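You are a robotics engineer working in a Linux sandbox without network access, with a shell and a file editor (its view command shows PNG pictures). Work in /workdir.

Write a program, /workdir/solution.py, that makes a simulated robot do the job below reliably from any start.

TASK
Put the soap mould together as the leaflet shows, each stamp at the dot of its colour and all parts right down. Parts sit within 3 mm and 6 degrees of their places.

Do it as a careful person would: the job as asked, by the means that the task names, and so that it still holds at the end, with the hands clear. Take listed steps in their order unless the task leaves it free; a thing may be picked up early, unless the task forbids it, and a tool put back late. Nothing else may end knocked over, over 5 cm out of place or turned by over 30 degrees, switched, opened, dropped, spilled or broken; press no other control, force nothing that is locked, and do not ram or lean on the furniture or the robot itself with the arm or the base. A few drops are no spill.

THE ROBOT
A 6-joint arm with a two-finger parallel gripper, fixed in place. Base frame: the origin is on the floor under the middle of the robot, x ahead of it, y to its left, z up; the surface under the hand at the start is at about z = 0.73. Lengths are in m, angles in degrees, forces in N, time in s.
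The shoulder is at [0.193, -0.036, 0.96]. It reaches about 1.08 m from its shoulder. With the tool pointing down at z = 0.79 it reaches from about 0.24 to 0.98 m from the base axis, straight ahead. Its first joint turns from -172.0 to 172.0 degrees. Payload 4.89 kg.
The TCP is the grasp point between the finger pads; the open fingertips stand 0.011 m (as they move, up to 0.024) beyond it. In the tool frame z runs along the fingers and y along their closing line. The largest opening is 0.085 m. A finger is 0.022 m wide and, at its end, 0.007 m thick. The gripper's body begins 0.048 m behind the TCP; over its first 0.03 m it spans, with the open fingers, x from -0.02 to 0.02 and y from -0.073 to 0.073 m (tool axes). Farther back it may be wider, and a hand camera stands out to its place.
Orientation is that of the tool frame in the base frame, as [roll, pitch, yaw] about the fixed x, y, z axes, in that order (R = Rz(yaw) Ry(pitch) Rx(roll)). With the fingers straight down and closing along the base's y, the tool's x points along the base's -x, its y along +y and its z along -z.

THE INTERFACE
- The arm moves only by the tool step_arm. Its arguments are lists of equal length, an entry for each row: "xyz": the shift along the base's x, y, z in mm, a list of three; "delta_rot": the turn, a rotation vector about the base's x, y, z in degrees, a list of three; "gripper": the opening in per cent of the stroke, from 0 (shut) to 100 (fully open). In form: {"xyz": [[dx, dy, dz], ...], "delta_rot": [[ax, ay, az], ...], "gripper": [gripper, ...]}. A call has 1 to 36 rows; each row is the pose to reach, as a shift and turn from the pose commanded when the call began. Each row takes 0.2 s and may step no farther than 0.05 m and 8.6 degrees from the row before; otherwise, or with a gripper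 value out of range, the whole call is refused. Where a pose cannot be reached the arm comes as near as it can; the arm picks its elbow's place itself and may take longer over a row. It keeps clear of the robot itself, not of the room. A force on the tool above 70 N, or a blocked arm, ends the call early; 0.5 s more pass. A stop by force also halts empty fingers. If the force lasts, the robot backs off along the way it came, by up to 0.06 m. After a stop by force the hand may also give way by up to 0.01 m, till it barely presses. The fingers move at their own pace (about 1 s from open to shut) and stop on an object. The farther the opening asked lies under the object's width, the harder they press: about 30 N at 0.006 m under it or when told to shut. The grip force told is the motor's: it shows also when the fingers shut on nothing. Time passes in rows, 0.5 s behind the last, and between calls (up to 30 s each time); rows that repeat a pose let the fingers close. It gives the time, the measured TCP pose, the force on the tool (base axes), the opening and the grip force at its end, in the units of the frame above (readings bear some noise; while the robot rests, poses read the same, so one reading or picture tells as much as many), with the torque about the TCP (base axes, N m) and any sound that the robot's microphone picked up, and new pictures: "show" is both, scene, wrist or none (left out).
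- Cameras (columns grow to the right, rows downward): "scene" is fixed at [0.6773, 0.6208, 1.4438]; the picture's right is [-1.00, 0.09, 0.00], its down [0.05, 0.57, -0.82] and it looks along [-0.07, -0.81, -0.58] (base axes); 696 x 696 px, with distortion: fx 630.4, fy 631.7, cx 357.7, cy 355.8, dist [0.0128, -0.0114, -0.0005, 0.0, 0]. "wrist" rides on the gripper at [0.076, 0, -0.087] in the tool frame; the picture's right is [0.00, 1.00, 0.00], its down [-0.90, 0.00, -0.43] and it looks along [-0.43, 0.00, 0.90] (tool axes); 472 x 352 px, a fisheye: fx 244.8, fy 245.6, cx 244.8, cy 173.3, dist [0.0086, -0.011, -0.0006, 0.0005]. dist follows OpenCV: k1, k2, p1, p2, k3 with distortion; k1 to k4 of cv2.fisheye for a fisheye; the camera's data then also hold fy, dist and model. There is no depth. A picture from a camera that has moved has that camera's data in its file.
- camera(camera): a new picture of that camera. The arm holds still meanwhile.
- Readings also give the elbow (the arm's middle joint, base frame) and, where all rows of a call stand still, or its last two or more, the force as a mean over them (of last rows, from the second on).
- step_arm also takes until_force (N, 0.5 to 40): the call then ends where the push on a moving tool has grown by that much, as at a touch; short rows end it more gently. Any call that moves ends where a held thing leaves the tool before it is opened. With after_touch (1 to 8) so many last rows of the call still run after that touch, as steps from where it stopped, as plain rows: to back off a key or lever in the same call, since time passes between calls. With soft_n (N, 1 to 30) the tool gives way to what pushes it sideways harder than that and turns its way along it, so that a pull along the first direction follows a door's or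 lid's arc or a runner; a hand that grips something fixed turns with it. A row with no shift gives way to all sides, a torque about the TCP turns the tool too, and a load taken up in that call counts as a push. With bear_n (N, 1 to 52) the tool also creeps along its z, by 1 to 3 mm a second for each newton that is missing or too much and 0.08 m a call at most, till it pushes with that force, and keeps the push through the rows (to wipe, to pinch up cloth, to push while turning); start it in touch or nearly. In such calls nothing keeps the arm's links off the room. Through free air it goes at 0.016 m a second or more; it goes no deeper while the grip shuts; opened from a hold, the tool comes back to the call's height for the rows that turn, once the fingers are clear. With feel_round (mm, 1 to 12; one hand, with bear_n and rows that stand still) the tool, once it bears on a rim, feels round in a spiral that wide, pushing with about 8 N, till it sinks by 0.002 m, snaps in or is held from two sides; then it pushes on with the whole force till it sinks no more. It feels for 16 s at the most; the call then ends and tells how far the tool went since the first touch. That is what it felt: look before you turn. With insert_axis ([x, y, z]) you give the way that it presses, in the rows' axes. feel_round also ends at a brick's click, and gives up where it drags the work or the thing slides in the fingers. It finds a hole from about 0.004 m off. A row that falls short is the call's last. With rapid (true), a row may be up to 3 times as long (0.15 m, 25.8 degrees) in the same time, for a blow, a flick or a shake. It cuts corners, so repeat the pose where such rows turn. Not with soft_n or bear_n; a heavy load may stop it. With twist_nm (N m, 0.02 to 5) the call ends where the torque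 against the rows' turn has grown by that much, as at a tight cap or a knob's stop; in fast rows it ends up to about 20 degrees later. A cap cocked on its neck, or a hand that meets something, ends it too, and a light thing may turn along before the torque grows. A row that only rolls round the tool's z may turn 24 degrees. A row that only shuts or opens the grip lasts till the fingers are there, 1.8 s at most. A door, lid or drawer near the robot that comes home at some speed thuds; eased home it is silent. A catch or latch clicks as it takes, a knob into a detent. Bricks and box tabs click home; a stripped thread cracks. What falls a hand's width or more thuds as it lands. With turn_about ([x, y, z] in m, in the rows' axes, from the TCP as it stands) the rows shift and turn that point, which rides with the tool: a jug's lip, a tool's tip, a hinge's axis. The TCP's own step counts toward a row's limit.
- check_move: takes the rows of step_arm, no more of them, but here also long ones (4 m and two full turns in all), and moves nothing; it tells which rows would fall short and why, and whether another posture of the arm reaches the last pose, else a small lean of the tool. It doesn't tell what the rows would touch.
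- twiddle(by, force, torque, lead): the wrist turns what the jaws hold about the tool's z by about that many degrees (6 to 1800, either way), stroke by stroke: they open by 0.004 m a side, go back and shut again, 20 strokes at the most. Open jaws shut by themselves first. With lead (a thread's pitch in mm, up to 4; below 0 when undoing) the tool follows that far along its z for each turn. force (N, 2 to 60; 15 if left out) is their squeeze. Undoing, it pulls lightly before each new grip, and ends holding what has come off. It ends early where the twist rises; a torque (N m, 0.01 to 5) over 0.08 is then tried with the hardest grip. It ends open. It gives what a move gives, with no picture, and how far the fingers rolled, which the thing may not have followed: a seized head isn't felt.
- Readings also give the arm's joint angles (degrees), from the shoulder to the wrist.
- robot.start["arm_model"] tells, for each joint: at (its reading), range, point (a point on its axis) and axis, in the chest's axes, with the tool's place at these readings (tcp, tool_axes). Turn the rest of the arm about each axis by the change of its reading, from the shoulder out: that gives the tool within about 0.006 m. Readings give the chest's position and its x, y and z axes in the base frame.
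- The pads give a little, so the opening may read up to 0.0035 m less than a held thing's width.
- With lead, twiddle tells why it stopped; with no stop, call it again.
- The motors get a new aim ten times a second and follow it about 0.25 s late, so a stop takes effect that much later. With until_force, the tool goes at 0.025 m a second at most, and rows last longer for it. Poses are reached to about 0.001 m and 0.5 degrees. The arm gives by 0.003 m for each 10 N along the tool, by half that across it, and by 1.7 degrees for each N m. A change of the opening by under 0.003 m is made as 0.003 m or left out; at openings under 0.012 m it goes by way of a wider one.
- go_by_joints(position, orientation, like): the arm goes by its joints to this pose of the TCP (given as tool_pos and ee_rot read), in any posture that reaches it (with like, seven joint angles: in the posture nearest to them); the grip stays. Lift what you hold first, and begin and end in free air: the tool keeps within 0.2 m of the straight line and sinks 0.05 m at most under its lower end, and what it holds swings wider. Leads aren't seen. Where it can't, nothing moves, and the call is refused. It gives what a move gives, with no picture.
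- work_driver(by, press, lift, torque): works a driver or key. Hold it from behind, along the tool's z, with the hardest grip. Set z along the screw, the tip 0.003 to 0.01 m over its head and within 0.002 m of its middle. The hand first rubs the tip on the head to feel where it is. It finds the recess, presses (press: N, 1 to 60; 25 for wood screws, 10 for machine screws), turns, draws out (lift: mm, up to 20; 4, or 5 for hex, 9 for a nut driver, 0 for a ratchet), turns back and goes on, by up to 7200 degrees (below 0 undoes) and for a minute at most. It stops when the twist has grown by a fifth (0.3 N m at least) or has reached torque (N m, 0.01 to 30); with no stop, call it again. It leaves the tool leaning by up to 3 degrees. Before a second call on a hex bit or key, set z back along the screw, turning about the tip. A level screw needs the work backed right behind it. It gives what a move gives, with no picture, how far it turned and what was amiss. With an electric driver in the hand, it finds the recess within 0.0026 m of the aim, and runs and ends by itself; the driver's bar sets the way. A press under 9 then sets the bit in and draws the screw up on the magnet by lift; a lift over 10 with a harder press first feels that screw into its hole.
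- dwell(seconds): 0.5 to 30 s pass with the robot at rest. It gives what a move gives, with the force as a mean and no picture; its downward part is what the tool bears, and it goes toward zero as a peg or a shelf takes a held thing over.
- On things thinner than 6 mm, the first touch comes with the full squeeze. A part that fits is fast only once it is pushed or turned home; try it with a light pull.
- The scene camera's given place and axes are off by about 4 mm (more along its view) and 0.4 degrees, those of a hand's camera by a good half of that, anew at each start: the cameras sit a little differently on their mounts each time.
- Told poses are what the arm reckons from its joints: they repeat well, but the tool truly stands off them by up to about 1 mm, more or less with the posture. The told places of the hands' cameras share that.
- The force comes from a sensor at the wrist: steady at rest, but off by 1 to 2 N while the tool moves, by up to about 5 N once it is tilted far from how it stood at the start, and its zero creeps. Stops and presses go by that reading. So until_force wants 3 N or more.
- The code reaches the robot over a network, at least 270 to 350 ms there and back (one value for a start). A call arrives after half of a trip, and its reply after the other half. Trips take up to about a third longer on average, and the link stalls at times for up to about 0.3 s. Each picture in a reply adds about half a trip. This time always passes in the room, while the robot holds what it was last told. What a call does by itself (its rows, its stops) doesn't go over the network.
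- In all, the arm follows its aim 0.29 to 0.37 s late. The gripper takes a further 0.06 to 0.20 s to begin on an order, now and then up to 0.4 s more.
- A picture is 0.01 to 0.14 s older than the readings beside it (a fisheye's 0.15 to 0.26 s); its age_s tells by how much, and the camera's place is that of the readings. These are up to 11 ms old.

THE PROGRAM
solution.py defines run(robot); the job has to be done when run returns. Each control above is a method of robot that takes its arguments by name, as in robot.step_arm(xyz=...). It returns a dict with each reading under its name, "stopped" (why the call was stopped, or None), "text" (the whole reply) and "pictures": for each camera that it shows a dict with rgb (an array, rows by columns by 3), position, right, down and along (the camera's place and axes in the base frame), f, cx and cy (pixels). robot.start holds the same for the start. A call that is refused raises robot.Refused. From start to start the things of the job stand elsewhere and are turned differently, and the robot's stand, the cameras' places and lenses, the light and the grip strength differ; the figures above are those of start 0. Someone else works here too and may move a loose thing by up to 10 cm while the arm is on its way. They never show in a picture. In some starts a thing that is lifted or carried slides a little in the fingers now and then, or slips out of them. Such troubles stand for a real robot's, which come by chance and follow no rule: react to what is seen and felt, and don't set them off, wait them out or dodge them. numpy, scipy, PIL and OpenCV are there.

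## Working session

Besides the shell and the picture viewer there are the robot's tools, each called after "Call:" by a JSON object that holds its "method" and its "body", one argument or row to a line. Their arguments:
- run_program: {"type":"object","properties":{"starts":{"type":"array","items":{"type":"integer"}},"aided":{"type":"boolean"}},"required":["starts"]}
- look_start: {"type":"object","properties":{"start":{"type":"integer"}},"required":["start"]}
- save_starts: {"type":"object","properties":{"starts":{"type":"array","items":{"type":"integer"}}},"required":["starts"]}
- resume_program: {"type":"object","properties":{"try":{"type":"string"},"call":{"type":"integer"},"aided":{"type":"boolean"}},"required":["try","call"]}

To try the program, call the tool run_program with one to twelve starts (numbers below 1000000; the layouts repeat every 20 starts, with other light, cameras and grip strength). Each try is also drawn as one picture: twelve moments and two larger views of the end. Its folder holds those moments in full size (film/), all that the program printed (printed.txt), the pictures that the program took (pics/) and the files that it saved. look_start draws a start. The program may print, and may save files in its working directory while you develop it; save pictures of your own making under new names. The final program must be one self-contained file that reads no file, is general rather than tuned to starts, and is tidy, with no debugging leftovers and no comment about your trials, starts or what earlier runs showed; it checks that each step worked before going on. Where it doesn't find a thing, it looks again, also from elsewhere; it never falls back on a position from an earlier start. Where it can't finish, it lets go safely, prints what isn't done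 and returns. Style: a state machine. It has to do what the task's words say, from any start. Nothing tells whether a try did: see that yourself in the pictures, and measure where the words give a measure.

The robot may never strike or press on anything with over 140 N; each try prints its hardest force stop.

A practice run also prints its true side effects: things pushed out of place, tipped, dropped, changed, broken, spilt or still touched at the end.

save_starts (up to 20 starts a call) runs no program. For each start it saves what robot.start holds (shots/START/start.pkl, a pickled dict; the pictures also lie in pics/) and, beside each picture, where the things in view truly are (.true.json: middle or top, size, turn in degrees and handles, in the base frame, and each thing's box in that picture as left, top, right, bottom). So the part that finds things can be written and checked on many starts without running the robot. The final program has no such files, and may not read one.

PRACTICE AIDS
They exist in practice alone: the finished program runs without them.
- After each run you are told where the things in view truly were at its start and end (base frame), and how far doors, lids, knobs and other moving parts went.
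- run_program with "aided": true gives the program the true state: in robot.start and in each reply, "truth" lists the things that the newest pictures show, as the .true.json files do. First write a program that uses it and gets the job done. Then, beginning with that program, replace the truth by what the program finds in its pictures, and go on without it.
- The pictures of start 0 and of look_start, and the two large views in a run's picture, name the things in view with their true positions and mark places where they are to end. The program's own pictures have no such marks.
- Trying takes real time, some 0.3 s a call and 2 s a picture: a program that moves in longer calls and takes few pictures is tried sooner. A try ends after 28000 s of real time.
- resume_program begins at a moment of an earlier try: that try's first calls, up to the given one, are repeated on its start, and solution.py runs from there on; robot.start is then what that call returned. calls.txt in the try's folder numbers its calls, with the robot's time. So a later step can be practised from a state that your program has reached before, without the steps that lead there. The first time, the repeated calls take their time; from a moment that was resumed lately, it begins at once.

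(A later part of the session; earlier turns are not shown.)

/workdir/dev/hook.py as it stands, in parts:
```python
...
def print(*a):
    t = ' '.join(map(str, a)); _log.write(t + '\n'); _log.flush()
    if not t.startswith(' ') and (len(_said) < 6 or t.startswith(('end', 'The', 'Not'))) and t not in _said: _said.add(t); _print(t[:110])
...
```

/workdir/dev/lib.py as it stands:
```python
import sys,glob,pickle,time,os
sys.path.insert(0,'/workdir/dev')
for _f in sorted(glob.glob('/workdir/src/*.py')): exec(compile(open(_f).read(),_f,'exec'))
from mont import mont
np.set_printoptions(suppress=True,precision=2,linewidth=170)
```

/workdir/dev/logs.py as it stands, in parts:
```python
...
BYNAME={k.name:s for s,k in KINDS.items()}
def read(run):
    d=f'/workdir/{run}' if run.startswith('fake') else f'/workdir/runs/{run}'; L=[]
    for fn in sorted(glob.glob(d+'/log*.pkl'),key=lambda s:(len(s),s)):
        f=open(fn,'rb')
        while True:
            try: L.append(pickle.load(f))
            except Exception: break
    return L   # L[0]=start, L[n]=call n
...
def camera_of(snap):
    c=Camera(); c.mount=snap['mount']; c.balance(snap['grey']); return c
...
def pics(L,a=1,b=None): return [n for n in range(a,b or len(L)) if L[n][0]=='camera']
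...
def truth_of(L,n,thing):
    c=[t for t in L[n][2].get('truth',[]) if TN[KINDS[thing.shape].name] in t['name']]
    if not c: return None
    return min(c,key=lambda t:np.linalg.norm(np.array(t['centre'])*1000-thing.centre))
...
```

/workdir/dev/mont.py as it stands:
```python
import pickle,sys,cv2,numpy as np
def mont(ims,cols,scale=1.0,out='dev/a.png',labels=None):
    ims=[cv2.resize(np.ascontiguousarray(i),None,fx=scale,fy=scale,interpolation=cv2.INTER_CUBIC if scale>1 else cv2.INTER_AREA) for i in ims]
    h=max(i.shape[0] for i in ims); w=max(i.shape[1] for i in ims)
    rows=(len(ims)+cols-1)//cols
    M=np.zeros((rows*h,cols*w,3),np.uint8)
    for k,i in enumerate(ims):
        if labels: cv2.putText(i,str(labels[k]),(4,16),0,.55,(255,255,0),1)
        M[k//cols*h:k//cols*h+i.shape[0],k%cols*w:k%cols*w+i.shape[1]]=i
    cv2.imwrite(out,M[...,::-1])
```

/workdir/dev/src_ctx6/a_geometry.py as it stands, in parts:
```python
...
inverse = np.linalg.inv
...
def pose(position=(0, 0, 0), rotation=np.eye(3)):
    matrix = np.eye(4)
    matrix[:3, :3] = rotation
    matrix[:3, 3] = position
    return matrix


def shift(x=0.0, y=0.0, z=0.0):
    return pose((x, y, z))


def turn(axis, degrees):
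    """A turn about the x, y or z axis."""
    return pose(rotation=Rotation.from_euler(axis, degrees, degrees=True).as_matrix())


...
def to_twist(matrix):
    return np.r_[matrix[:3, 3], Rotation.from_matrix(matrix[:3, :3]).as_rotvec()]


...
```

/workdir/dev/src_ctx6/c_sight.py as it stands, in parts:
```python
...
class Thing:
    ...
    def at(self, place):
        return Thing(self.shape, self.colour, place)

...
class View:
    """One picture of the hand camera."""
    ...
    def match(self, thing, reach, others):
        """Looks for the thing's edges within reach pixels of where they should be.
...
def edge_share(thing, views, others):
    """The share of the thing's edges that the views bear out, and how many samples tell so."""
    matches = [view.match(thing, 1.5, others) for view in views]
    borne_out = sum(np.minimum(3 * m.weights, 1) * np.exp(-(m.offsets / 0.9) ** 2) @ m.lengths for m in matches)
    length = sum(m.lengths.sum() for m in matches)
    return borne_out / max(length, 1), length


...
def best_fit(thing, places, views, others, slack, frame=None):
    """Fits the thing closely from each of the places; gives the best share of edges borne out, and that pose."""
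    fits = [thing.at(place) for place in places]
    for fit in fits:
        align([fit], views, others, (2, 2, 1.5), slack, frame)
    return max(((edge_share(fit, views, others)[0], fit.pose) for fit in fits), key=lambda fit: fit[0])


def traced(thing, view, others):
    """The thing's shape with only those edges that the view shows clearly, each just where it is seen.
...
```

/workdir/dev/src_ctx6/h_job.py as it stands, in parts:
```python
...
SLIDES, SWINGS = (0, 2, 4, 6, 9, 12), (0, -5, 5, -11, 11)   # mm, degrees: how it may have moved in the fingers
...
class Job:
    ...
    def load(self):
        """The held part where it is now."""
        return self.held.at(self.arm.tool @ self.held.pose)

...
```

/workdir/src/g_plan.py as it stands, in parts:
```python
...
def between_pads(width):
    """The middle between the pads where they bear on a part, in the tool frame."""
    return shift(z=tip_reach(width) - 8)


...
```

```bash
cd /workdir && cat src/g_plan.py
```

```text
# ---------------------------------------------------------------- room to move

AMPLE = 25.0        # gaps are not told apart beyond this
APPROACH = 45.0     # the hand comes in and leaves along its fingers from this far
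STAND_RADIUS, STAND_TOP = 240.0, 805.0      # the robot's own pedestal
SLANTS = (-32, -24, -16, -8, 8, 16, 24, 32)
OVERHEAD = 828.0    # what travels stays above this height, clear of all that stands on the table


def box_gaps(poses, own, other):
    """The least gap between boxes at each pose and other boxes, along the best separating axis."""
    turns, axes = poses[:, :3, :3], np.broadcast_to(np.eye(3), (len(poses), 3, 3))
    crossed = np.cross(axes[:, :, None], transposed(turns)[:, None]).reshape(-1, 9, 3)
    axes = transposed(np.concatenate([axes, transposed(turns), unit(crossed + 1e-6)], 1))
    apart = (apply_each(poses, own.mean(1)) @ axes)[:, :, None] - (other.mean(1) @ axes)[:, None]
    spans = ((np.ptp(own, axis=1) @ abs(transposed(turns) @ axes))[:, :, None]
             + (np.ptp(other, axis=1) @ abs(axes))[:, None])
    return (abs(apart) - spans / 2).max(3).min((1, 2))


def ball_gaps(centres, radii, boxes):
    """The least gap between each row of balls and the boxes."""
    outside = np.maximum(abs(centres[:, :, None] - boxes.mean(1)) - np.ptp(boxes, axis=1) / 2, 0)
    return (np.linalg.norm(outside, axis=3).min(2) - radii).min(1)


class Space:
    """The room that the table, the tall things behind it and the things on it leave."""

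    def __init__(self, model, table, things):
        self.model, self.table, self.things = model, table, things

    def _tall_gap(self, points, radii=0.0):
        return (self.table.read(self.table.room, points) - radii - 15).min(1) if self.table else AMPLE

    def thing_gaps(self, poses, boxes):
        points = apply_each(poses, corners(boxes))
        low, high, gaps = points.min(1) - AMPLE, points.max(1) + AMPLE, np.full(len(poses), AMPLE)
        for thing in self.things:
            extent = apply(thing.pose, corners(thing.shape.bounds))
            near = np.flatnonzero(np.all((low < extent.max(0)) & (high > extent.min(0)), 1))
            for rows in np.array_split(near, len(near) // 500 + 1):
                gaps[rows] = np.minimum(gaps[rows],
                                        box_gaps(inverse(thing.pose) @ poses[rows], boxes, thing.shape.solids))
        return np.minimum(gaps, self._tall_gap(points))

    def gaps(self, poses, boxes):
        return np.minimum(self.thing_gaps(poses, boxes), lowest(poses, boxes) - TABLE_Z)

    def arm_gaps(self, tools, load=None):
        """How far the wrist and forearm keep from everything at each pose; minus infinity where it is out of reach."""
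        centres, radii = self.model.balls(tools)
        above = centres[..., 2] - radii
        off_stand = np.maximum(np.linalg.norm(centres[..., :2], axis=2) - radii - STAND_RADIUS, above - STAND_TOP)
        gaps = np.minimum(np.minimum(above - TABLE_Z, off_stand).min(1), self._tall_gap(centres, radii))
        for thing in self.things:
            gaps = np.minimum(gaps, ball_gaps(apply(inverse(thing.pose), centres), radii, thing.shape.bounds[None]))
        if load:
            local = apply_each(inverse(tools @ load.pose), centres)
            gaps = np.minimum(gaps, ball_gaps(local, radii, load.shape.bounds[None]))
        return np.where(self.model.reaches(tools), gaps, -np.inf)

    def raised(self, tool, height):
        """The pose raised to the height, and drawn in as far as the arm needs to reach it."""
        lift, inward = UP * max(height - tool[2, 3], 0), self.model.inward(tool)
        tries = np.array([moved(tool, lift + inward * d) for d in sorted(range(-90, 300, 15), key=abs)])
        return tries[self.model.reaches(tries).argmax()]

    def route(self, start, end, hand):
        """A free way between two poses, as low and direct as can be, or None."""
        ends = np.array([start, end])
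        margin = min(10, hand.least(self.gaps, ends).min() - 1)
        arm_margin = np.clip(self.arm_gaps(ends, hand.load).min() - 8, -12, 5)
        swing = self.model.swing(start, end)
        overhead = OVERHEAD + np.max(swing[:, 2, 3] - hand.least(lowest, swing))
        nearby = np.all(np.array(gap_between(start, end)) < (50, 20))
        ways = [(overhead + extra, bow) for extra in (0, 50, 130, 240) for bow in (0, 70, 150, 250)]
        for height, bow in [(0, 0)] * int(nearby) + ways:
            up, over = (self.raised(tool, height) for tool in ends)
            path = np.array([*straight(start, up, 15), *self.model.swing(up, over, bow), *straight(over, end, 15)])
            beyond = np.linalg.norm(path[:, :3, 3] - start[:3, 3], axis=1) > 30
            if (np.all(self.arm_gaps(path[beyond], hand.load) > arm_margin)
                    and hand.least(self.gaps, path).min() > margin):
                return path
        if DEBUG: print('   route', start[:3, 3], end[:3, 3], margin, hand.least(self.gaps, path).min(), len(path), hand.least(self.gaps, path).argmin(), np.flatnonzero(~self.model.reaches(path))[[0, -1] if not self.model.reaches(path).all() else []], np.flatnonzero(self.arm_gaps(path, hand.load) <= arm_margin)[:3], np.degrees(self.model.solve(ends)[0]).round().ravel())
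        return None


# ---------------------------------------------------------------- grasps

@dataclass
class Grasps:
    """Tool poses in a part's frame that pinch one width of it, with what each costs."""
    tools: np.ndarray
    costs: np.ndarray
    width: float
    opening: float
    slant: float = 0.0      # degrees by which the pads are not parallel to the part's faces

    def only(self, rows, extra=0.0):
        return replace(self, tools=self.tools[rows], costs=(self.costs + extra)[rows])


def between_pads(width):
    """The middle between the pads where they bear on a part, in the tool frame."""
    return shift(z=tip_reach(width) - 8)


def pinches(block, axis):
    """Tool poses all round a block that close across one axis of it."""
    size, axes = block[1] - block[0], np.roll(np.eye(3), 1 - axis, 0)
    steps = np.maximum(size / 10, 2)
    thin = (size < 5) & (np.arange(3) != axis)
    counts = np.where(thin | (np.arange(3) == axis), 0, (size / 2 + 4) // steps)
    tips = block.mean(0) + np.array(list(itertools.product(*(
        np.arange(-n, n + 1) * step for n, step in zip(counts, steps)))))
    turns = [pose(rotation=axes.T) @ turn("y", pitch) @ side @ shift(z=-tip_reach(size[axis]))
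             for pitch in range(0, 360, 15) for side in HALF_TURNS]
    tools = np.array([moved(np.array(turns), tip) for tip in tips]).reshape(-1, 4, 4)
    for across in np.flatnonzero(thin):     # a finger's corner reaches just short of the far face
        reach = size[across] / 2 - 0.8 - 11 * abs(tools[:, across, 0])
        tools[:, across, 3] += np.sign(tools[:, across, 2].round(3)) * reach
    return tools


def grip_costs(shape, block, axis, tools):
    """What speaks against pinches: little pad on the block, pad far from the tips, a long lever."""
    width = np.ptp(block[:, axis])
    pad = grid(box(22, 0, (tip_reach(width) - 30, tip_reach(width))), 2)
    touching = True
    for side in (-width / 2, width / 2):
        points = apply_each(np.float32(tools), np.float32(pad + (0, side, 0)))
        touching &= np.all((points > block[0]) & (points < block[1]) | (np.arange(3) == axis), 2)
    area = touching.sum(1) * 4.0
    middle = touching @ pad * 4 / np.maximum(area, 1)[:, None]
    lever = (apply_each(tools, middle[:, None])[:, 0] - shape.centre) * np.where(shape.size > 50, 1, 0.2)
    costs = (np.maximum(260 / np.maximum(area, 1) - 1, 0) * 0.9 + abs(middle[:, 0]) / 4
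             + np.maximum(tip_reach(width) - middle[:, 2] - 9, 0) / 4
             + np.linalg.norm(lever, axis=1) * (0.02 + KINDS[shape].weight / 50))
    return np.where(area >= 8, costs, np.inf)


@functools.cache
def grasps_of(shape, slant=0):
    """Every way to pinch the shape with enough of the pads, the hand clear of it."""
    families = []
    for block, axis in KINDS[shape].grips:
        width = np.ptp(block[:, axis])
        opening = width + 16 + 0.6 * abs(slant)
        tools = pinches(block, axis) @ between_pads(width) @ turn("x", slant) @ inverse(between_pads(width))
        costs = grip_costs(shape, block, axis, tools)
        grasps = Grasps(tools, costs, width, min(opening, 85), slant).only(np.isfinite(costs))
        hand = hand_boxes(min(opening - 8, 85), approach=APPROACH)
        families.append(grasps.only(np.concatenate([
            (box_gaps(some, hand[:4], shape.solids) > 3) & (box_gaps(some, hand[4:], shape.solids) > 3.9)
            for some in np.array_split(grasps.tools, 12)])))
    return families


def strain(model, tools):
    """What speaks against tool poses: a lean of the hand, and joints near the ends of their travel."""
    joints, reached = model.solve(tools)
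    spare = np.degrees(np.minimum(joints - model.limits[:, 0], model.limits[:, 1] - joints)).min(1)
    lean = np.degrees(np.arccos(np.clip(-tools[:, 2, 2], -1, 1)))
    return np.where(reached & (lean < 68), (lean / 35) ** 2 + np.maximum(12 - spare, 0) / 8, np.inf)


def hand_costs(space, tools, width, opening, rise):
    """What it costs to bring the hand to each pose, work the jaws and lift; infinite where it cannot."""
    model = space.model
    costs = strain(model, tools)
    rows = np.flatnonzero(np.isfinite(costs))
    before = tools[rows] @ shift(z=-APPROACH)
    overhead = np.any([model.reaches(moved(before, UP * 90 + model.inward(before) * d)) for d in (0, 60, 150)], 0)
    rows = rows[model.reaches(before) & overhead & model.reaches(moved(tools[rows], UP * rise))]
    gaps = space.gaps(tools[rows], hand_boxes(opening, width, APPROACH))
    rows, gaps = rows[gaps > 0.6], gaps[gaps > 0.6]
    fine = np.minimum(space.arm_gaps(tools[rows]), space.arm_gaps(tools[rows] @ shift(z=-APPROACH))) > 10
    result = np.full(len(tools), np.inf)
    result[rows[fine]] = (costs[rows] + np.maximum(1 - gaps / 6, 0) ** 2 * 3)[fine]
    return result


@dataclass
class Move:
    """One transfer of a part: how it is taken, and where it goes. Without a seat it goes on the table."""
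    cost: float
    grasp: np.ndarray
    width: float
    opening: float
    slant: float
    target: np.ndarray
    seat: Seat = None


class Planner:
    """Finds the next transfer on a part's way into one of the seats."""

    def __init__(self, space, bed, seats, whim, random):
        self.space, self.bed, self.seats = space, bed, seats
        self.whim, self.random = whim, random

    def takes(self, part, slant=0):
        """The grasps that can take the part as it lies."""
        spins = KINDS[PIN].symmetries[:6] if part.shape is PIN else [STAND]
        rise = 40 if part.shape in (PIN, DIVIDER) and part.pose[2, 2] > 0.9 else 20
        found = []
        for family in grasps_of(part.shape, slant):
            tools = np.concatenate([spin @ family.tools for spin in spins])
            costs = np.tile(family.costs, len(spins)) + self.whim * self.random.random(len(tools))
            level = abs((part.pose @ tools)[:, 2, 1]) < (0.3 if part.shape is PIN else 0.75)
            for opening, extra in ((family.opening, 0), (max(family.opening - 10, family.width + 6), 1.5)):
                grasps = Grasps(tools[level], costs[level] + extra, family.width, opening, slant)
                more = hand_costs(self.space, part.pose @ grasps.tools, grasps.width, opening, rise)
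                found.append(grasps.only(np.isfinite(more), more))
                level[level] = ~(more < 1.5)
        return [grasps for grasps in found if len(grasps.costs)]

    def puts(self, part, families, targets, play, rise):
        """For each target pose the best move there, if there is one."""
        moves = [None] * len(targets)
        for grasps in families if len(targets) else ():
            pitches = np.round(grasps.tools[:, :3, :3].reshape(-1, 9), 2)
            groups = np.unique(pitches, axis=0, return_inverse=True)[1].ravel()
            grasps = grasps.only(np.concatenate([rows[np.argsort(grasps.costs[rows])[:8]] for rows in (
                np.flatnonzero(groups == group) for group in np.unique(groups))]))
            tools = (targets[:, None] @ grasps.tools).reshape(-1, 4, 4)
            costs = hand_costs(self.space, tools, grasps.width, min(grasps.width + play, 85), rise)
            for i, row in enumerate(costs.reshape(len(targets), -1) + grasps.costs):
                if row.min() < (moves[i].cost if moves[i] else np.inf):
                    moves[i] = Move(row.min(), grasps.tools[row.argmin()], grasps.width, grasps.opening,
                                    grasps.slant, targets[i])
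        return moves

    def into_seat(self, part, families):
        best = None
        for seat in self.seats:
            for move in filter(None, self.puts(part, families, seat.poses(self.bed), 6, KINDS[part.shape].entry + 30)):
                joints = self.space.model.solve(np.array([part.pose, move.target]) @ move.grasp)[0]
                move.cost += abs(joints[1, 5] - joints[0, 5]) / 6 + abs(joints[1, 5]) / 10
                if best is None or move.cost < best.cost:
                    move.seat, best = seat, move
        return best

    def _spots(self, shape, stands):
        """Poses in which a part could be set down on the bare table, at the roomiest places within easy reach."""
        table = self.space.table
        points = table.points[::3, ::3][table.inside[::3, ::3] > 30]
        room = np.minimum(table.read(table.room, points) - 60, table.read(table.inside, points)).clip(max=110)
        for thing in self.space.things:
            local = apply(inverse(thing.pose), points + UP * 10)[:, None]
            room = np.minimum(room, ball_gaps(local, 0, thing.shape.bounds[None]))
        worth = room - abs(np.linalg.norm((points - self.space.model.base)[:, :2], axis=1) - 580) / 6
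        lying = np.array([turn("z", heading(table.frame) + yaw) @ stand @ shift(*-shape.centre)
                          for stand in stands for yaw in range(0, 360, 30)])
        lying = moved(lying, -UP * lowest(lying, shape.solids)[:, None])
        spots = []
        while len(spots) < 3 and worth.max() > -20:
            point = points[worth.argmax()]
            targets = moved(lying, point)
            on_table = table.read(table.inside, apply_each(targets, corners(shape.bounds))).min(1) > 12
            targets = targets[on_table & (self.space.thing_gaps(targets, shape.solids) > 12)]
            worth[np.linalg.norm(points - point, axis=1) < (130 if len(targets) else 40)] = -np.inf
            spots += [targets] if len(targets) else []
        return np.concatenate(spots) if spots else lying[:0]

    def onto_table(self, part, families, stands):
        """The moves that set the part down on the table, grouped by how it then stands, best first."""
        groups = {}
        for move in sorted(filter(None, self.puts(part, families, self._spots(part.shape, stands), 16, 20)),
                           key=lambda move: move.cost):
            groups.setdefault(tuple(move.target[2, :3].round()), []).append(move)
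        return list(groups.values())

    def onward(self, part, families, stops):
        """The best move that brings the part into a seat with just so many stops on the table."""
        if not stops or not families:
            return self.into_seat(part, families)
        best = None
        for group in self.onto_table(part, families, KINDS[part.shape].stands):
            for move in group[:5 if stops == 1 else 1]:
                there = part.at(move.target)
                later = self.onward(there, self.takes(there), stops - 1)
                if later:
                    move.cost += later.cost + 3
                    best = move if best is None or move.cost < best.cost else best
        return best

    def plan(self, part, families=None, least_stops=0):
        """The best next move; more stops on the table are looked into only while the best is poor."""
        families = self.takes(part) if families is None else families
        best = None
        for stops in range(least_stops, 3):
            move = self.onward(part, families, stops)
            if move and (best is None or move.cost < best.cost):
                best = move
            if best and best.cost < 7 + 9 * stops:
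                break
        return best

    def fetch(self, part):
        """A slanted pinch that brings a part from where the jaws cannot get square to it, and leaves it as it lay."""
        stand = max(KINDS[part.shape].stands, key=lambda stand: stand[2, :3] @ part.pose[2, :3])
        families = [grasps.only(slice(None), abs(slant) / 10) for slant in SLANTS for grasps in self.takes(part, slant)]
        for move in sum(self.onto_table(part, families, [stand]), [])[:4]:
            if later := self.plan(part.at(move.target)):
                return replace(move, cost=move.cost + later.cost + 5)
        return None

    def first_move(self, part):
        """The best move for a part that is not yet held, or None."""
        move = self.plan(part)
        fetch = None if move and move.cost < 16 else self.fetch(part)
        return min(filter(None, (move, fetch)), key=lambda move: move.cost, default=None)

    def anywhere(self, load, families):
        """A move that just puts a held part on the table: so that it stands, or else as it hangs."""
        for stands in (KINDS[load.shape].stands, [pose(rotation=load.pose[:3, :3])]):
            if groups := self.onto_table(load, families, stands):
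                return groups[0][0]
        return None


# ---------------------------------------------------------------- where to look from

class Outlooks:
    """Tool poses from which the camera sees given points; it picks them to complement each other."""
    LEANS = np.array([turn("z", toward) @ turn("y", lean) @ turn("z", spin) @ DOWN
                      for lean in (0, 14, 28, 42) for toward in range(0, 360, 45 if lean else 360)
                      for spin in range(0, 360, 30)])
    NEED = np.array([1.0, 1.0, 0.7, 0.3, 0.1])

    def __init__(self, space, hand, sample, eye, points, aims, distance, random):
        ray = (self.LEANS @ eye)[:, :3, :3] @ unit(np.array([0, -0.29, 1]))
        tools = moved(self.LEANS, -(self.LEANS @ eye)[:, :3, 3] - distance * ray)
        tools = np.concatenate([moved(tools, aim) for aim in aims])
        tools = moved(tools, UP * np.maximum(OVERHEAD - 12 - hand.least(lowest, tools), 0)[:, None])
        tools = random.permutation(tools[np.isfinite(strain(space.model, tools))])[:900]
        self.tools = tools[(hand.least(space.gaps, tools) > 12) & (space.arm_gaps(tools, hand.load) > 10)]
        self.model, self.points = space.model, points
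        eyes = self.tools @ eye
        rays = points - eyes[:, None, :3, 3]
        covered = sample.locate_local(rays @ eyes[:, :3, :3])[2]
        for thing in space.things if len(aims) == 1 else ():
            local = apply(inverse(thing.pose), np.broadcast_to(points, rays.shape).reshape(-1, 3))
            covered &= ~screened(local, local - rays.reshape(-1, 3) @ thing.pose[:3, :3],
                                 thing.shape.boxes).reshape(covered.shape)
        self.worth = covered * np.minimum(distance / np.linalg.norm(rays, axis=2), 1) ** 1.5
        self.rays, self.novelty = unit(rays), np.ones(covered.shape)
        self.times_seen = np.zeros(len(points), int)

    def pick(self, start, spin=None):
        """The most telling pose still left, not too far from start; spin asks for an angle of the last joint."""
        joints = self.model.solve(self.tools)[0]
        far = abs(joints - self.model.solve(start)[0]) @ (0, 0, 0, 0.1, 0.1, 0.15)
        if spin is not None:
            far = (joints[:, 5] - np.radians(spin)) ** 2 * 4
        need = self.NEED[np.minimum(self.times_seen, len(self.NEED) - 1)]
        best = np.argmax((self.worth * self.novelty) @ need * np.exp(-far - strain(self.model, self.tools) / 4))
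        seen = self.worth[best] > 0.3
        apart = np.linalg.norm(self.rays - self.rays[best], axis=2) / 0.7
        self.novelty = np.where(seen, np.minimum(self.novelty, apart), self.novelty)
        self.times_seen += seen
        return self.tools[best]
```

```bash
cd /workdir && cat dev/logs.py dev/off.py dev/t_slide.py dev/hook.py dev/ed.py; ls runs | tail -30
```

```text
exec(open('/workdir/dev/lib.py').read())
BYNAME={k.name:s for s,k in KINDS.items()}
def read(run):
    d=f'/workdir/{run}' if run.startswith('fake') else f'/workdir/runs/{run}'; L=[]
    for fn in sorted(glob.glob(d+'/log*.pkl'),key=lambda s:(len(s),s)):
        f=open(fn,'rb')
        while True:
            try: L.append(pickle.load(f))
            except Exception: break
    return L   # L[0]=start, L[n]=call n
def things_of(snap): return [Thing(BYNAME[n],c,P.copy()) for n,c,P,_ in snap['things']]
def camera_of(snap):
    c=Camera(); c.mount=snap['mount']; c.balance(snap['grey']); return c
def view_of(L,n,cam=None):
    name,k,o,snap=L[n]; p=dict(o['pictures']['wrist']); p['rgb']=cv2.imdecode(p['rgb'],1)
    return View(p,snap['tool'],snap['opening'],cam or camera_of(snap))
def pics(L,a=1,b=None): return [n for n in range(a,b or len(L)) if L[n][0]=='camera']
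def draw(things,v,sc=2,im=None,col=(0,255,255)):
    if im is None: im=cv2.resize(v.rgb,None,fx=sc,fy=sc,interpolation=cv2.INTER_CUBIC)
    for t in things:
        e=t.shape.edges(apply(inverse(t.pose),v.pose[:3,3])); P=apply(t.pose,e[0])
        if not len(P): continue
        P=P[v.shows(apply(t.pose,e[0]+.3*e[2]),[o for o in things if o is not t])]
        for p in v.pixels(apply(inverse(v.pose),P)):
            q=np.round((p+.5)*sc-.5).astype(int); im[q[1],q[0]]=col
    return im
def scene(L,n):
    snap=L[n][3]; T=things_of(snap)
    if snap.get('held') is not None:
        for t,r in zip(T,snap['things']):
            if r[3]: t.pose=snap['tool']@snap['held']
    return T
def show(L,ns,cols=2,sc=1.5,over=True,nxt=1,crop=None):
    ims=[]
    for n in ns:
        v=view_of(L,n); m=min(n+nxt,len(L)-2); T=things_of(L[m][3]); snap=L[m][3]
        if snap.get('held') is not None:
            for t,r in zip(T,snap['things']):
                if r[3]: t.pose=L[n][3]['tool']@snap['held']
        im=draw(T if over else [],v,sc)
        if crop: im=im[int(crop[1]*sc):int(crop[3]*sc),int(crop[0]*sc):int(crop[2]*sc)]
        ims.append(np.ascontiguousarray(im))
    mont(ims,cols,labels=ns)
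def resid(thing,v,others,sc=3,reach=1.5,im=None):
    """green: borne out; red: not"""
    if im is None: im=cv2.resize(v.rgb,None,fx=sc,fy=sc,interpolation=cv2.INTER_CUBIC)
    m=v.match(thing,reach,others); P,off,w,ln=m.points,m.offsets,m.weights,m.lengths
    for p,o,ww,l in zip(v.pixels(apply(inverse(v.pose),P)),off,w,ln):
        q=np.round((p+.5)*sc-.5).astype(int); good=min(3*ww,1)*np.exp(-(o/.9)**2)
        cv2.circle(im,tuple(map(int,q)),1,(0,255,0) if good>.5 else (255,0,0) if ww>.15 else (0,0,255),-1)
    return im
def around(im,v,thing,sc,pad=12):
    p=v.pixels(apply(inverse(v.pose)@thing.pose,thing.shape.skin)); a=np.maximum(p.min(0)-pad,0)*sc; b=(p.max(0)+pad)*sc
    return np.ascontiguousarray(im[int(a[1]):int(b[1]),int(a[0]):int(b[0])])
def tool_of(o): return pose(np.array(o['tool_pos'])*1000,Rotation.from_euler('xyz',o['ee_rot'],degrees=True).as_matrix())
def aims(L):
    """(n, aim before, rows, tool after) per step call; aim is rebuilt as the program does"""
    aim=tool_of(L[0]); out=[]
    for n in range(1,len(L)-1):
        name,k,o,s=L[n]
        if name!='step_arm': continue
        if s.get('aim') is not None: aim=s['aim']
        rows=[pose(aim[:3,3]+d,Rotation.from_rotvec(r,degrees=True).as_matrix()@aim[:3,:3]) for d,r in zip(k['xyz'],k['delta_rot'])]; T=tool_of(o)
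        out.append((n,aim,rows,T)); d,a=gap_between(T,rows[-1]); aim=T if o['stopped'] or d>8 or a>4 else rows[-1]
    return out
TN={'stamp':'soap stamp','long wall':'long mould','short wall':'short mould','divider':'divider','yoke':'yoke','pin':'pin','mould bed':'bed'}
def truth_of(L,n,thing):
    c=[t for t in L[n][2].get('truth',[]) if TN[KINDS[thing.shape].name] in t['name']]
    if not c: return None
    return min(c,key=lambda t:np.linalg.norm(np.array(t['centre'])*1000-thing.centre))
def part_at(L,n,nxt=1):
    snap=L[min(n+nxt,len(L)-2)][3]
    for t,r in zip(things_of(snap),snap['things']):
        if r[3]:
            if snap['held'] is not None and L[n][3]['held'] is not None: t.pose=L[n][3]['tool']@snap['held']
            return t
def story(L,a,b,text=False):
    for n in range(a,b):
        name,k,o,snap=L[n]
        if name=='camera':
            p=part_at(L,n); t=p and truth_of(L,n,p)
            if t: print(n,snap['state'][:4],'pic est',p.centre.round(1),'tilt',round(np.degrees(np.arccos(p.pose[2,2])),1),'yaw',round(heading(p.pose)),'| true-est',(np.array(t['centre'])*1000-p.centre).round(1),'tilt',t['tilt'],'yaw',t['yaw'])
        elif snap['state'] not in('survey',):
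            opts={x:y for x,y in k.items() if x not in('xyz','delta_rot','gripper')}
            print(n,snap['state'][:4],len(k['xyz']),np.round(k['xyz'][-1],1),opts or '','->',(np.array(o['tool_pos'])*1000-snap['tool'][:3,3]).round(1),'F',o['ft_force'],'op',round(o['opening']*1000,1),(o['stopped'] or '')[:(300 if text else 25)], *([l for l in o['text'].splitlines() if not any(l.startswith(x) for x in ('clock','tool_pos','ee_rot','ft_force','moment','opening','gripper_f','joint','elbow','chest','stopped'))] if text else []))
"""job_at(run,call): a Job restored offline from a log"""
exec(open('/workdir/dev/logs.py').read())
import os,time
_logs={}
def log(run):
    if run not in _logs: _logs.clear(); _logs[run]=read(run)
    return _logs[run]
def job_at(run,call):
    L=log(run); snap=L[call+1][3]
    class R: start=L[0]; Refused=RuntimeError
    job=Job(R()); st=[c for c in L[1:call+1] if c[0]=='step_arm'][-1]; job.arm._read(st[2]); job.arm.jaws=st[1]['gripper'][-1]*.85
    job.camera.mount=snap['mount']; job.camera.balance(snap['grey'])
    fn=f'/workdir/runs/{run}/table2.pkl'; fn=fn if os.path.exists(fn) else fn.replace('table2','table')
    job.table=Table.__new__(Table); job.table.__dict__=pickle.load(open(fn,'rb')); job.frame=job.table.frame
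    T=things_of(snap); job.bed=T[0]; k=min(i for i,t in enumerate(T) if t.colour=='board')
    job.boards=[t for t in T if t.colour=='board']; job.loose=[t for t in T[k:] if t.colour!='board']
    last=[t for t in L[-2][3]['things'] if t[0]=='stamp']; B=L[-2][3]['things'][0][2]
    job.seats=leaflet([t[1] for t in sorted(last,key=lambda t:(inverse(B)@t[2])[0,3])])
    for t in T[1:k]: min((s for s in job.seats if t.is_a(s.shape,s.colour)),key=lambda s:s.misfit(t,job.bed)[0]).part=t
    job.part=next((t for t,r in zip(T,snap['things']) if r[3]),None)
    if snap['held'] is not None: job.held=job.part.at(snap['held'])
    return job
def lean(P): return round(np.degrees(np.arccos(np.clip(-P[2,2],-1,1))))
def tell(job,p):
    job.part=p; t0=time.time(); m=job.planner().first_move(p)
    print(p.name,p.centre.round(),'up',p.pose[2,:3].round(1),'yaw',round(heading(p.pose)),*(['NONE takes',[len(g.costs) for g in job.planner().takes(p)]] if not m else [round(m.cost,1),'seat' if m.seat else 'TABLE',lean(p.pose@m.grasp),lean(m.target@m.grasp),'grasp at',m.grasp[:3,3].round(),'w',m.width,'slant',m.slant,'to',m.target[:3,3].round(),m.target[2,:3].round()]),'%.1fs'%(time.time()-t0))
    return m
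exec(open('dev/logs.py').read())
import sys
for run in sys.argv[1:]:
    L=read(run); ep=None; eps=[]
    for n in range(1,len(L)-1):
        name,k,o,snap=L[n]
        if snap['held'] is None:
            ep=None; continue
        if ep is None:
            r=[r for r in snap['things'] if r[3]][0]; m=max(pics(L,max(1,n-4),n),default=None)
            if m is None: continue
            th=Thing(BYNAME[r[0]],r[1],snap['tool']@snap['held']); t0=truth_of(L,m,th)
            ep=dict(name=r[0],held=snap['held'],th=th,rows=[],n=n,t=L[n-1][2].get('clock'),err=(np.array(t0['centre'])*1000-th.centre)@snap['tool'][:3,:3] if t0 else np.zeros(3)); eps.append(ep)
        if name=='camera':
            P=ep['th'].at(snap['tool']@ep['held']); t=truth_of(L,n,P)
            if not t: continue
            d=(np.array(t['centre'])*1000-P.centre)@snap['tool'][:3,:3]-ep['err']
            nx=L[n+1][3]['held']; E=P.at(snap['tool']@nx) if nx is not None else P
            tl=lambda T:np.degrees(np.arccos(np.clip(T.pose[2,2],-1,1)))
            ep['rows'].append((n,snap['state'][:2],d,t['tilt']-tl(P),np.linalg.norm(E.centre-P.centre),gap_between(E.pose,P.pose)[1]))
    for ep in eps:
        rows=[r for r in ep['rows'] if r[1] in('ca','li','se')][:3]
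        if not rows: continue
        real=max(np.linalg.norm(r[2]) for r in rows)>2 or max(abs(r[3]) for r in rows)>2.5; est=max(r[4] for r in rows)>2 or max(r[5] for r in rows)>2.5
        print(run[-7:],ep['n'],ep['name'][:6],'REAL' if real else 'none','EST' if est else '-',' | '.join(f"{r[1]} {r[2].round().astype(int)} {r[3]:.0f}° e{r[4]:.0f},{r[5]:.0f}°" for r in rows) if real or est else '')


import resource, pickle, time, traceback
DEBUG = True
np.set_printoptions(suppress=True, precision=2, linewidth=170)
_print = print; _said = set()
_log = open('log.txt', 'w')
def print(*a):
    t = ' '.join(map(str, a)); _log.write(t + '\n'); _log.flush()
    if not t.startswith(' ') and (len(_said) < 6 or t.startswith(('end', 'The', 'Not'))) and t not in _said: _said.add(t); _print(t[:110])
class Spy:
    def __init__(s, robot):
        s.r = robot; s.start = robot.start; s.Refused = robot.Refused; s.f = open('log0.pkl', 'wb'); s.chunk = 0; s.n = 0; s.tabled = False; s.pics = 0; s.clock = 0
        pickle.dump(robot.start, s.f)
    def __getattr__(s, name):
        def call(**k):
            o = getattr(s.r, name)(**k); s.n += 1; c = dict(o); s.clock = o.get('clock', s.clock); j = s.job
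            if o.get('pictures'):
                s.pics += 1
                c['pictures'] = {n: dict(p, rgb=cv2.imencode('.png', p['rgb'])[1]) for n, p in o['pictures'].items()}
            if j.table and not s.tabled: s.tabled = True; pickle.dump(j.table.__dict__, open('table.pkl', 'wb'))
            snap = dict(things=[(KINDS[t.shape].name, t.colour, t.pose.copy(), t is j.part) for t in j.mould + j.boards + j.loose], held=j.held and j.held.pose.copy(),
                        mount=j.camera.mount, grey=j.camera.grey, state=s.state, tool=j.arm.tool, opening=j.arm.opening, move=j.move and (j.move.grasp, j.move.width, j.move.target, j.move.seat and j.seats.index(j.move.seat)))
            if s.f.tell() > 30e6: s.f.close(); s.chunk += 1; s.f = open(f'log{s.chunk}.pkl', 'wb')
            pickle.dump((name, k, c, snap), s.f); s.f.flush()
            return o
        return call
def run(robot):
    spy = Spy(robot); job = spy.job = Job(spy)
    def wrap(name):
        f = getattr(job, name)
        def g():
            spy.state = name
            if name == STOP or spy.clock > CAP: raise SystemExit
            print(' >', name, 'call', spy.n, 'pic', spy.pics, 't', round(spy.clock), 'cpu', round(time.process_time()), job.part.name if job.part else '')
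            return f()
        g.__name__ = name; setattr(job, name, g)
    for name in STATES.split(): wrap(name)
    try: job.run()
    except SystemExit: pass
    except Exception: print(traceback.format_exc()[-150:]); _log.write(traceback.format_exc())
    print('end calls', spy.n, 'pics', spy.pics, 't', round(spy.clock), 'cpu', round(time.process_time()), 'loose', len(job.loose), 'setbacks', job.setbacks, 'MB', resource.getrusage(0).ru_maxrss // 1024)
    pickle.dump(('end', {}, {}, dict(things=[(KINDS[t.shape].name, t.colour, t.pose.copy(), False) for t in job.mould + job.boards + job.loose])), spy.f); spy.f.close()
CAP = 2700
STATES = 'find_bed calibrate survey choose inspect pick lift carry set_down line_up insert verify final_check refind_bed recover give_up'
def sub(p,*pairs):
    s=open(p).read()
    for a,b in pairs:
        assert a in s,(p,a[:60]); s=s.replace(a,b)
    open(p,'w').write(s)
def between(p,a,b,new):
    s=open(p).read(); i=s.index(a); j=s.index(b,i) if b else len(s); open(p,'w').write(s[:i]+new+s[j:])
010_start0
011_start0
011_start2
012_start0
012_start1
012_start4
012_start5
013_start0
014_start20
014_start21
014_start22
014_start23
014_start24
014_start25
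014_start26
014_start27
014_start28
014_start29
015_start31
015_start32
015_start33
015_start35
015_start37
015_start38
015_start39
015_start43
015_start46
015_start49
f0
f1
```

```bash
cd /workdir && cat > dev/mk_holds.py <<'E'
exec(open('dev/logs.py').read())
import sys,os
out=[]
for run in sorted(r for r in os.listdir('runs') if r[:3] in sys.argv[1].split(',')):
    try: L=read(run)
    except Exception as e: print(run,e); continue
    ep=None
    for n in range(1,len(L)-1):
        name,k,o,snap=L[n]
        if snap['held'] is None: ep=None; continue
        if ep is None:
            r=[r for r in snap['things'] if r[3]][0]; m=max(pics(L,max(1,n-4),n),default=None)
            if m is None: continue
            th=Thing(BYNAME[r[0]],r[1],snap['tool']@snap['held']); t0=truth_of(L,m,th)
            ep=dict(run=run,name=r[0],colour=r[1],held=snap['held'],n=n,width=snap['move'][1],part=L[m+1][3]['things'],pics=[L[m]],nums=[m],d=[None],
                    err=(np.array(t0['centre'])*1000-th.centre)@snap['tool'][:3,:3] if t0 else np.zeros(3)); out.append(ep)
        if name=='camera' and snap['state'] in('carry','line_up','set_down','insert') and len(ep['pics'])<5:
            P=Thing(BYNAME[ep['name']],ep['colour'],snap['tool']@ep['held']); t=truth_of(L,n,P)
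            d=None if not t else np.r_[(np.array(t['centre'])*1000-P.centre)@snap['tool'][:3,:3]-ep['err'],t['tilt']-np.degrees(np.arccos(np.clip(P.pose[2,2],-1,1)))]
            ep['pics'].append(L[n]); ep['nums'].append(n); ep['d'].append(d)
    print(run,len(out),flush=True)
for i in range(0,len(out),25): pickle.dump(out[i:i+25],open(f'dev/holds_{sys.argv[1][:3]}_{i//25}.pkl','wb'))
E
ls -la runs/014_start20 runs/015_start31 | head -40; python3 dev/mk_holds.py 015; du -sh dev/holds_*
```

```text
runs/014_start20:
total 5176
drwxr-xr-x  2 agent agent    4096 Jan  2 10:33 .
drwxr-xr-x 46 agent agent    4096 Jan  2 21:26 ..
-rw-r--r--  1 agent agent   13768 Jan  1  1970 calls.txt
-rw-r--r--  1 agent agent 1299416 Jan  1  1970 film.png
-rw-r--r--  1 agent agent   19716 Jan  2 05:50 log.txt
-rw-r--r--  1 agent agent     181 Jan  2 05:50 printed.txt
-rw-r--r--  1 agent agent  103293 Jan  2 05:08 solution.py
-rw-r--r--  1 agent agent 3840582 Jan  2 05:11 table.pkl

runs/015_start31:
total 74048
drwxr-xr-x  4 agent agent     4096 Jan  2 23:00 .
drwxr-xr-x 46 agent agent     4096 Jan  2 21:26 ..
-rw-r--r--  1 agent agent    15568 Jan  1  1970 calls.txt
drwxr-xr-x  2 agent agent     4096 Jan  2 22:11 film
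-rw-r--r--  1 agent agent  1338814 Jan  1  1970 film.png
-rw-r--r--  1 agent agent    27194 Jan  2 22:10 log.txt
-rw-r--r--  1 agent agent 30190495 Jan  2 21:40 log0.pkl
-rw-r--r--  1 agent agent 30089174 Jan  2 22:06 log1.pkl
-rw-r--r--  1 agent agent  6315741 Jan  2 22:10 log2.pkl
drwxr-xr-x  2 agent agent    20480 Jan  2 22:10 pics
-rw-r--r--  1 agent agent      224 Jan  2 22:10 printed.txt
-rw-r--r--  1 agent agent   108665 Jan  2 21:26 solution.py
-rw-r--r--  1 agent agent  3840582 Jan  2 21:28 table.pkl
-rw-r--r--  1 agent agent  3840616 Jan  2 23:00 table2.pkl
015_start31 20
015_start32 42
015_start33 47
015_start35 76
015_start37 95
015_start38 114
015_start39 132
015_start43 153
015_start46 158
015_start49 181
24M	dev/holds_015_0.pkl
28M	dev/holds_015_1.pkl
32M	dev/holds_015_2.pkl
30M	dev/holds_015_3.pkl
27M	dev/holds_015_4.pkl
23M	dev/holds_015_5.pkl
26M	dev/holds_015_6.pkl
6.4M	dev/holds_015_7.pkl
```

```bash
cd /workdir && cat > dev/t_hold.py <<'E'
exec(open('dev/logs.py').read())
import sys
def mk(c,cam):
    p=dict(c[2]['pictures']['wrist']); p['rgb']=cv2.imdecode(p['rgb'],1)
    return View(p,c[3]['tool'],c[3]['opening'],cam)
def score(m): return np.minimum(3*m.weights,1)*np.exp(-(m.offsets/.9)**2)
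def compare(a,b,view,others):
    A,B=(view.match(t,1.5,others) for t in (a,b))
    _,i,j=np.intersect1d(A.rows,B.rows,return_indices=True)
    ln=B.lengths[j]*(abs(np.sum(B.pull[j]*(B.points[j]-A.points[i]),1))>1.3)
    return ln.sum(),score(A)[i]@ln/max(ln.sum(),1),score(B)[j]@ln/max(ln.sum(),1)
res=[]; cams={}
for fn in sorted(glob.glob('dev/holds_015_*.pkl'))[int(sys.argv[1])::2]:
  for ep in pickle.load(open(fn,'rb')):
    if ep['run'] not in cams: cams={ep['run']:camera_of(ep['pics'][0][3])}
    cam=cams[ep['run']]; V=[mk(c,cam) for c in ep['pics']]
    T=[(Thing(BYNAME[a],b,P),w) for a,b,P,w in ep['part']]; part=[t for t,w in T if w][0]; others=[t for t,w in T if not w]
    nb=min(i for i,t in enumerate(T) if t[0].colour=='board'); mould=[t for t,w in T[:nb]]
    eye=None
    for ref in (0,1):
        if len(V)<=ref+1: continue
        tool=lambda k: V[k].told@inverse(V[0].told)@ep['pics'][0][3]['tool']
        tr=traced(part,V[0],others) if ref==0 else traced(part.at(tool(1)@ep['held']),V[1],())
        for k in range(ref+1,len(V)):
            if ref==0 and k>1: break
            view=V[k]; seen=Thing(tr,part.colour,tool(k)@ep['held']); pads=tool(k)@between_pads(ep['width'])
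            u0=edge_share(seen,[view],mould)[0]
            u,p0=best_fit(seen,[seen.pose],[view],mould,(0.2,0.5,0.2,0.7,0.2,0.7) if ref==0 else (.15,)*6,pads); h0=seen.at(p0)
            hanging=pads@turn('y',np.degrees(np.arctan2(-pads[2,0],-pads[2,2])))
            places=[hanging@shift(z=s)@turn('y',w)@inverse(hanging)@p0 for s,w in itertools.product(SLIDES,SWINGS)]
            share,place=best_fit(seen,places,[view],mould,(0.2,0.1,2,0.1,2,0.1),hanging)
            n,e0,e1=compare(h0,seen.at(place),view,mould)
            tw=to_twist(inverse(pads)@place@inverse(p0)@pads)*[1,1,1,57,57,57]
            d=ep['d'][k]; 
            if ref==1 and d is not None and ep['d'][1] is not None: d=d-ep['d'][1]
            res.append(dict(run=ep['run'][-2:],name=ep['name'],call=ep['nums'][k],state=ep['pics'][k][3]['state'],ref=ref,u0=u0,u=u,share=share,n=n,e0=e0,e1=e1,tw=tw,d=d,
                 dc=(seen.at(place).centre-h0.centre)@tool(k)[:3,:3],N=edge_share(seen,[view],mould)[1]))
pickle.dump(res,open(f'dev/hold_res{sys.argv[1]}.pkl','wb'))
E
cat dev/lib.py; time (OMP_NUM_THREADS=1 python3 dev/t_hold.py 0 & OMP_NUM_THREADS=1 python3 dev/t_hold.py 1; wait)
```

```text
import sys,glob,pickle,time,os
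sys.path.insert(0,'/workdir/dev')
for _f in sorted(glob.glob('/workdir/src/*.py')): exec(compile(open(_f).read(),_f,'exec'))
from mont import mont
np.set_printoptions(suppress=True,precision=2,linewidth=170)
real	1m15.227s
user	2m9.239s
sys	0m0.592s
```

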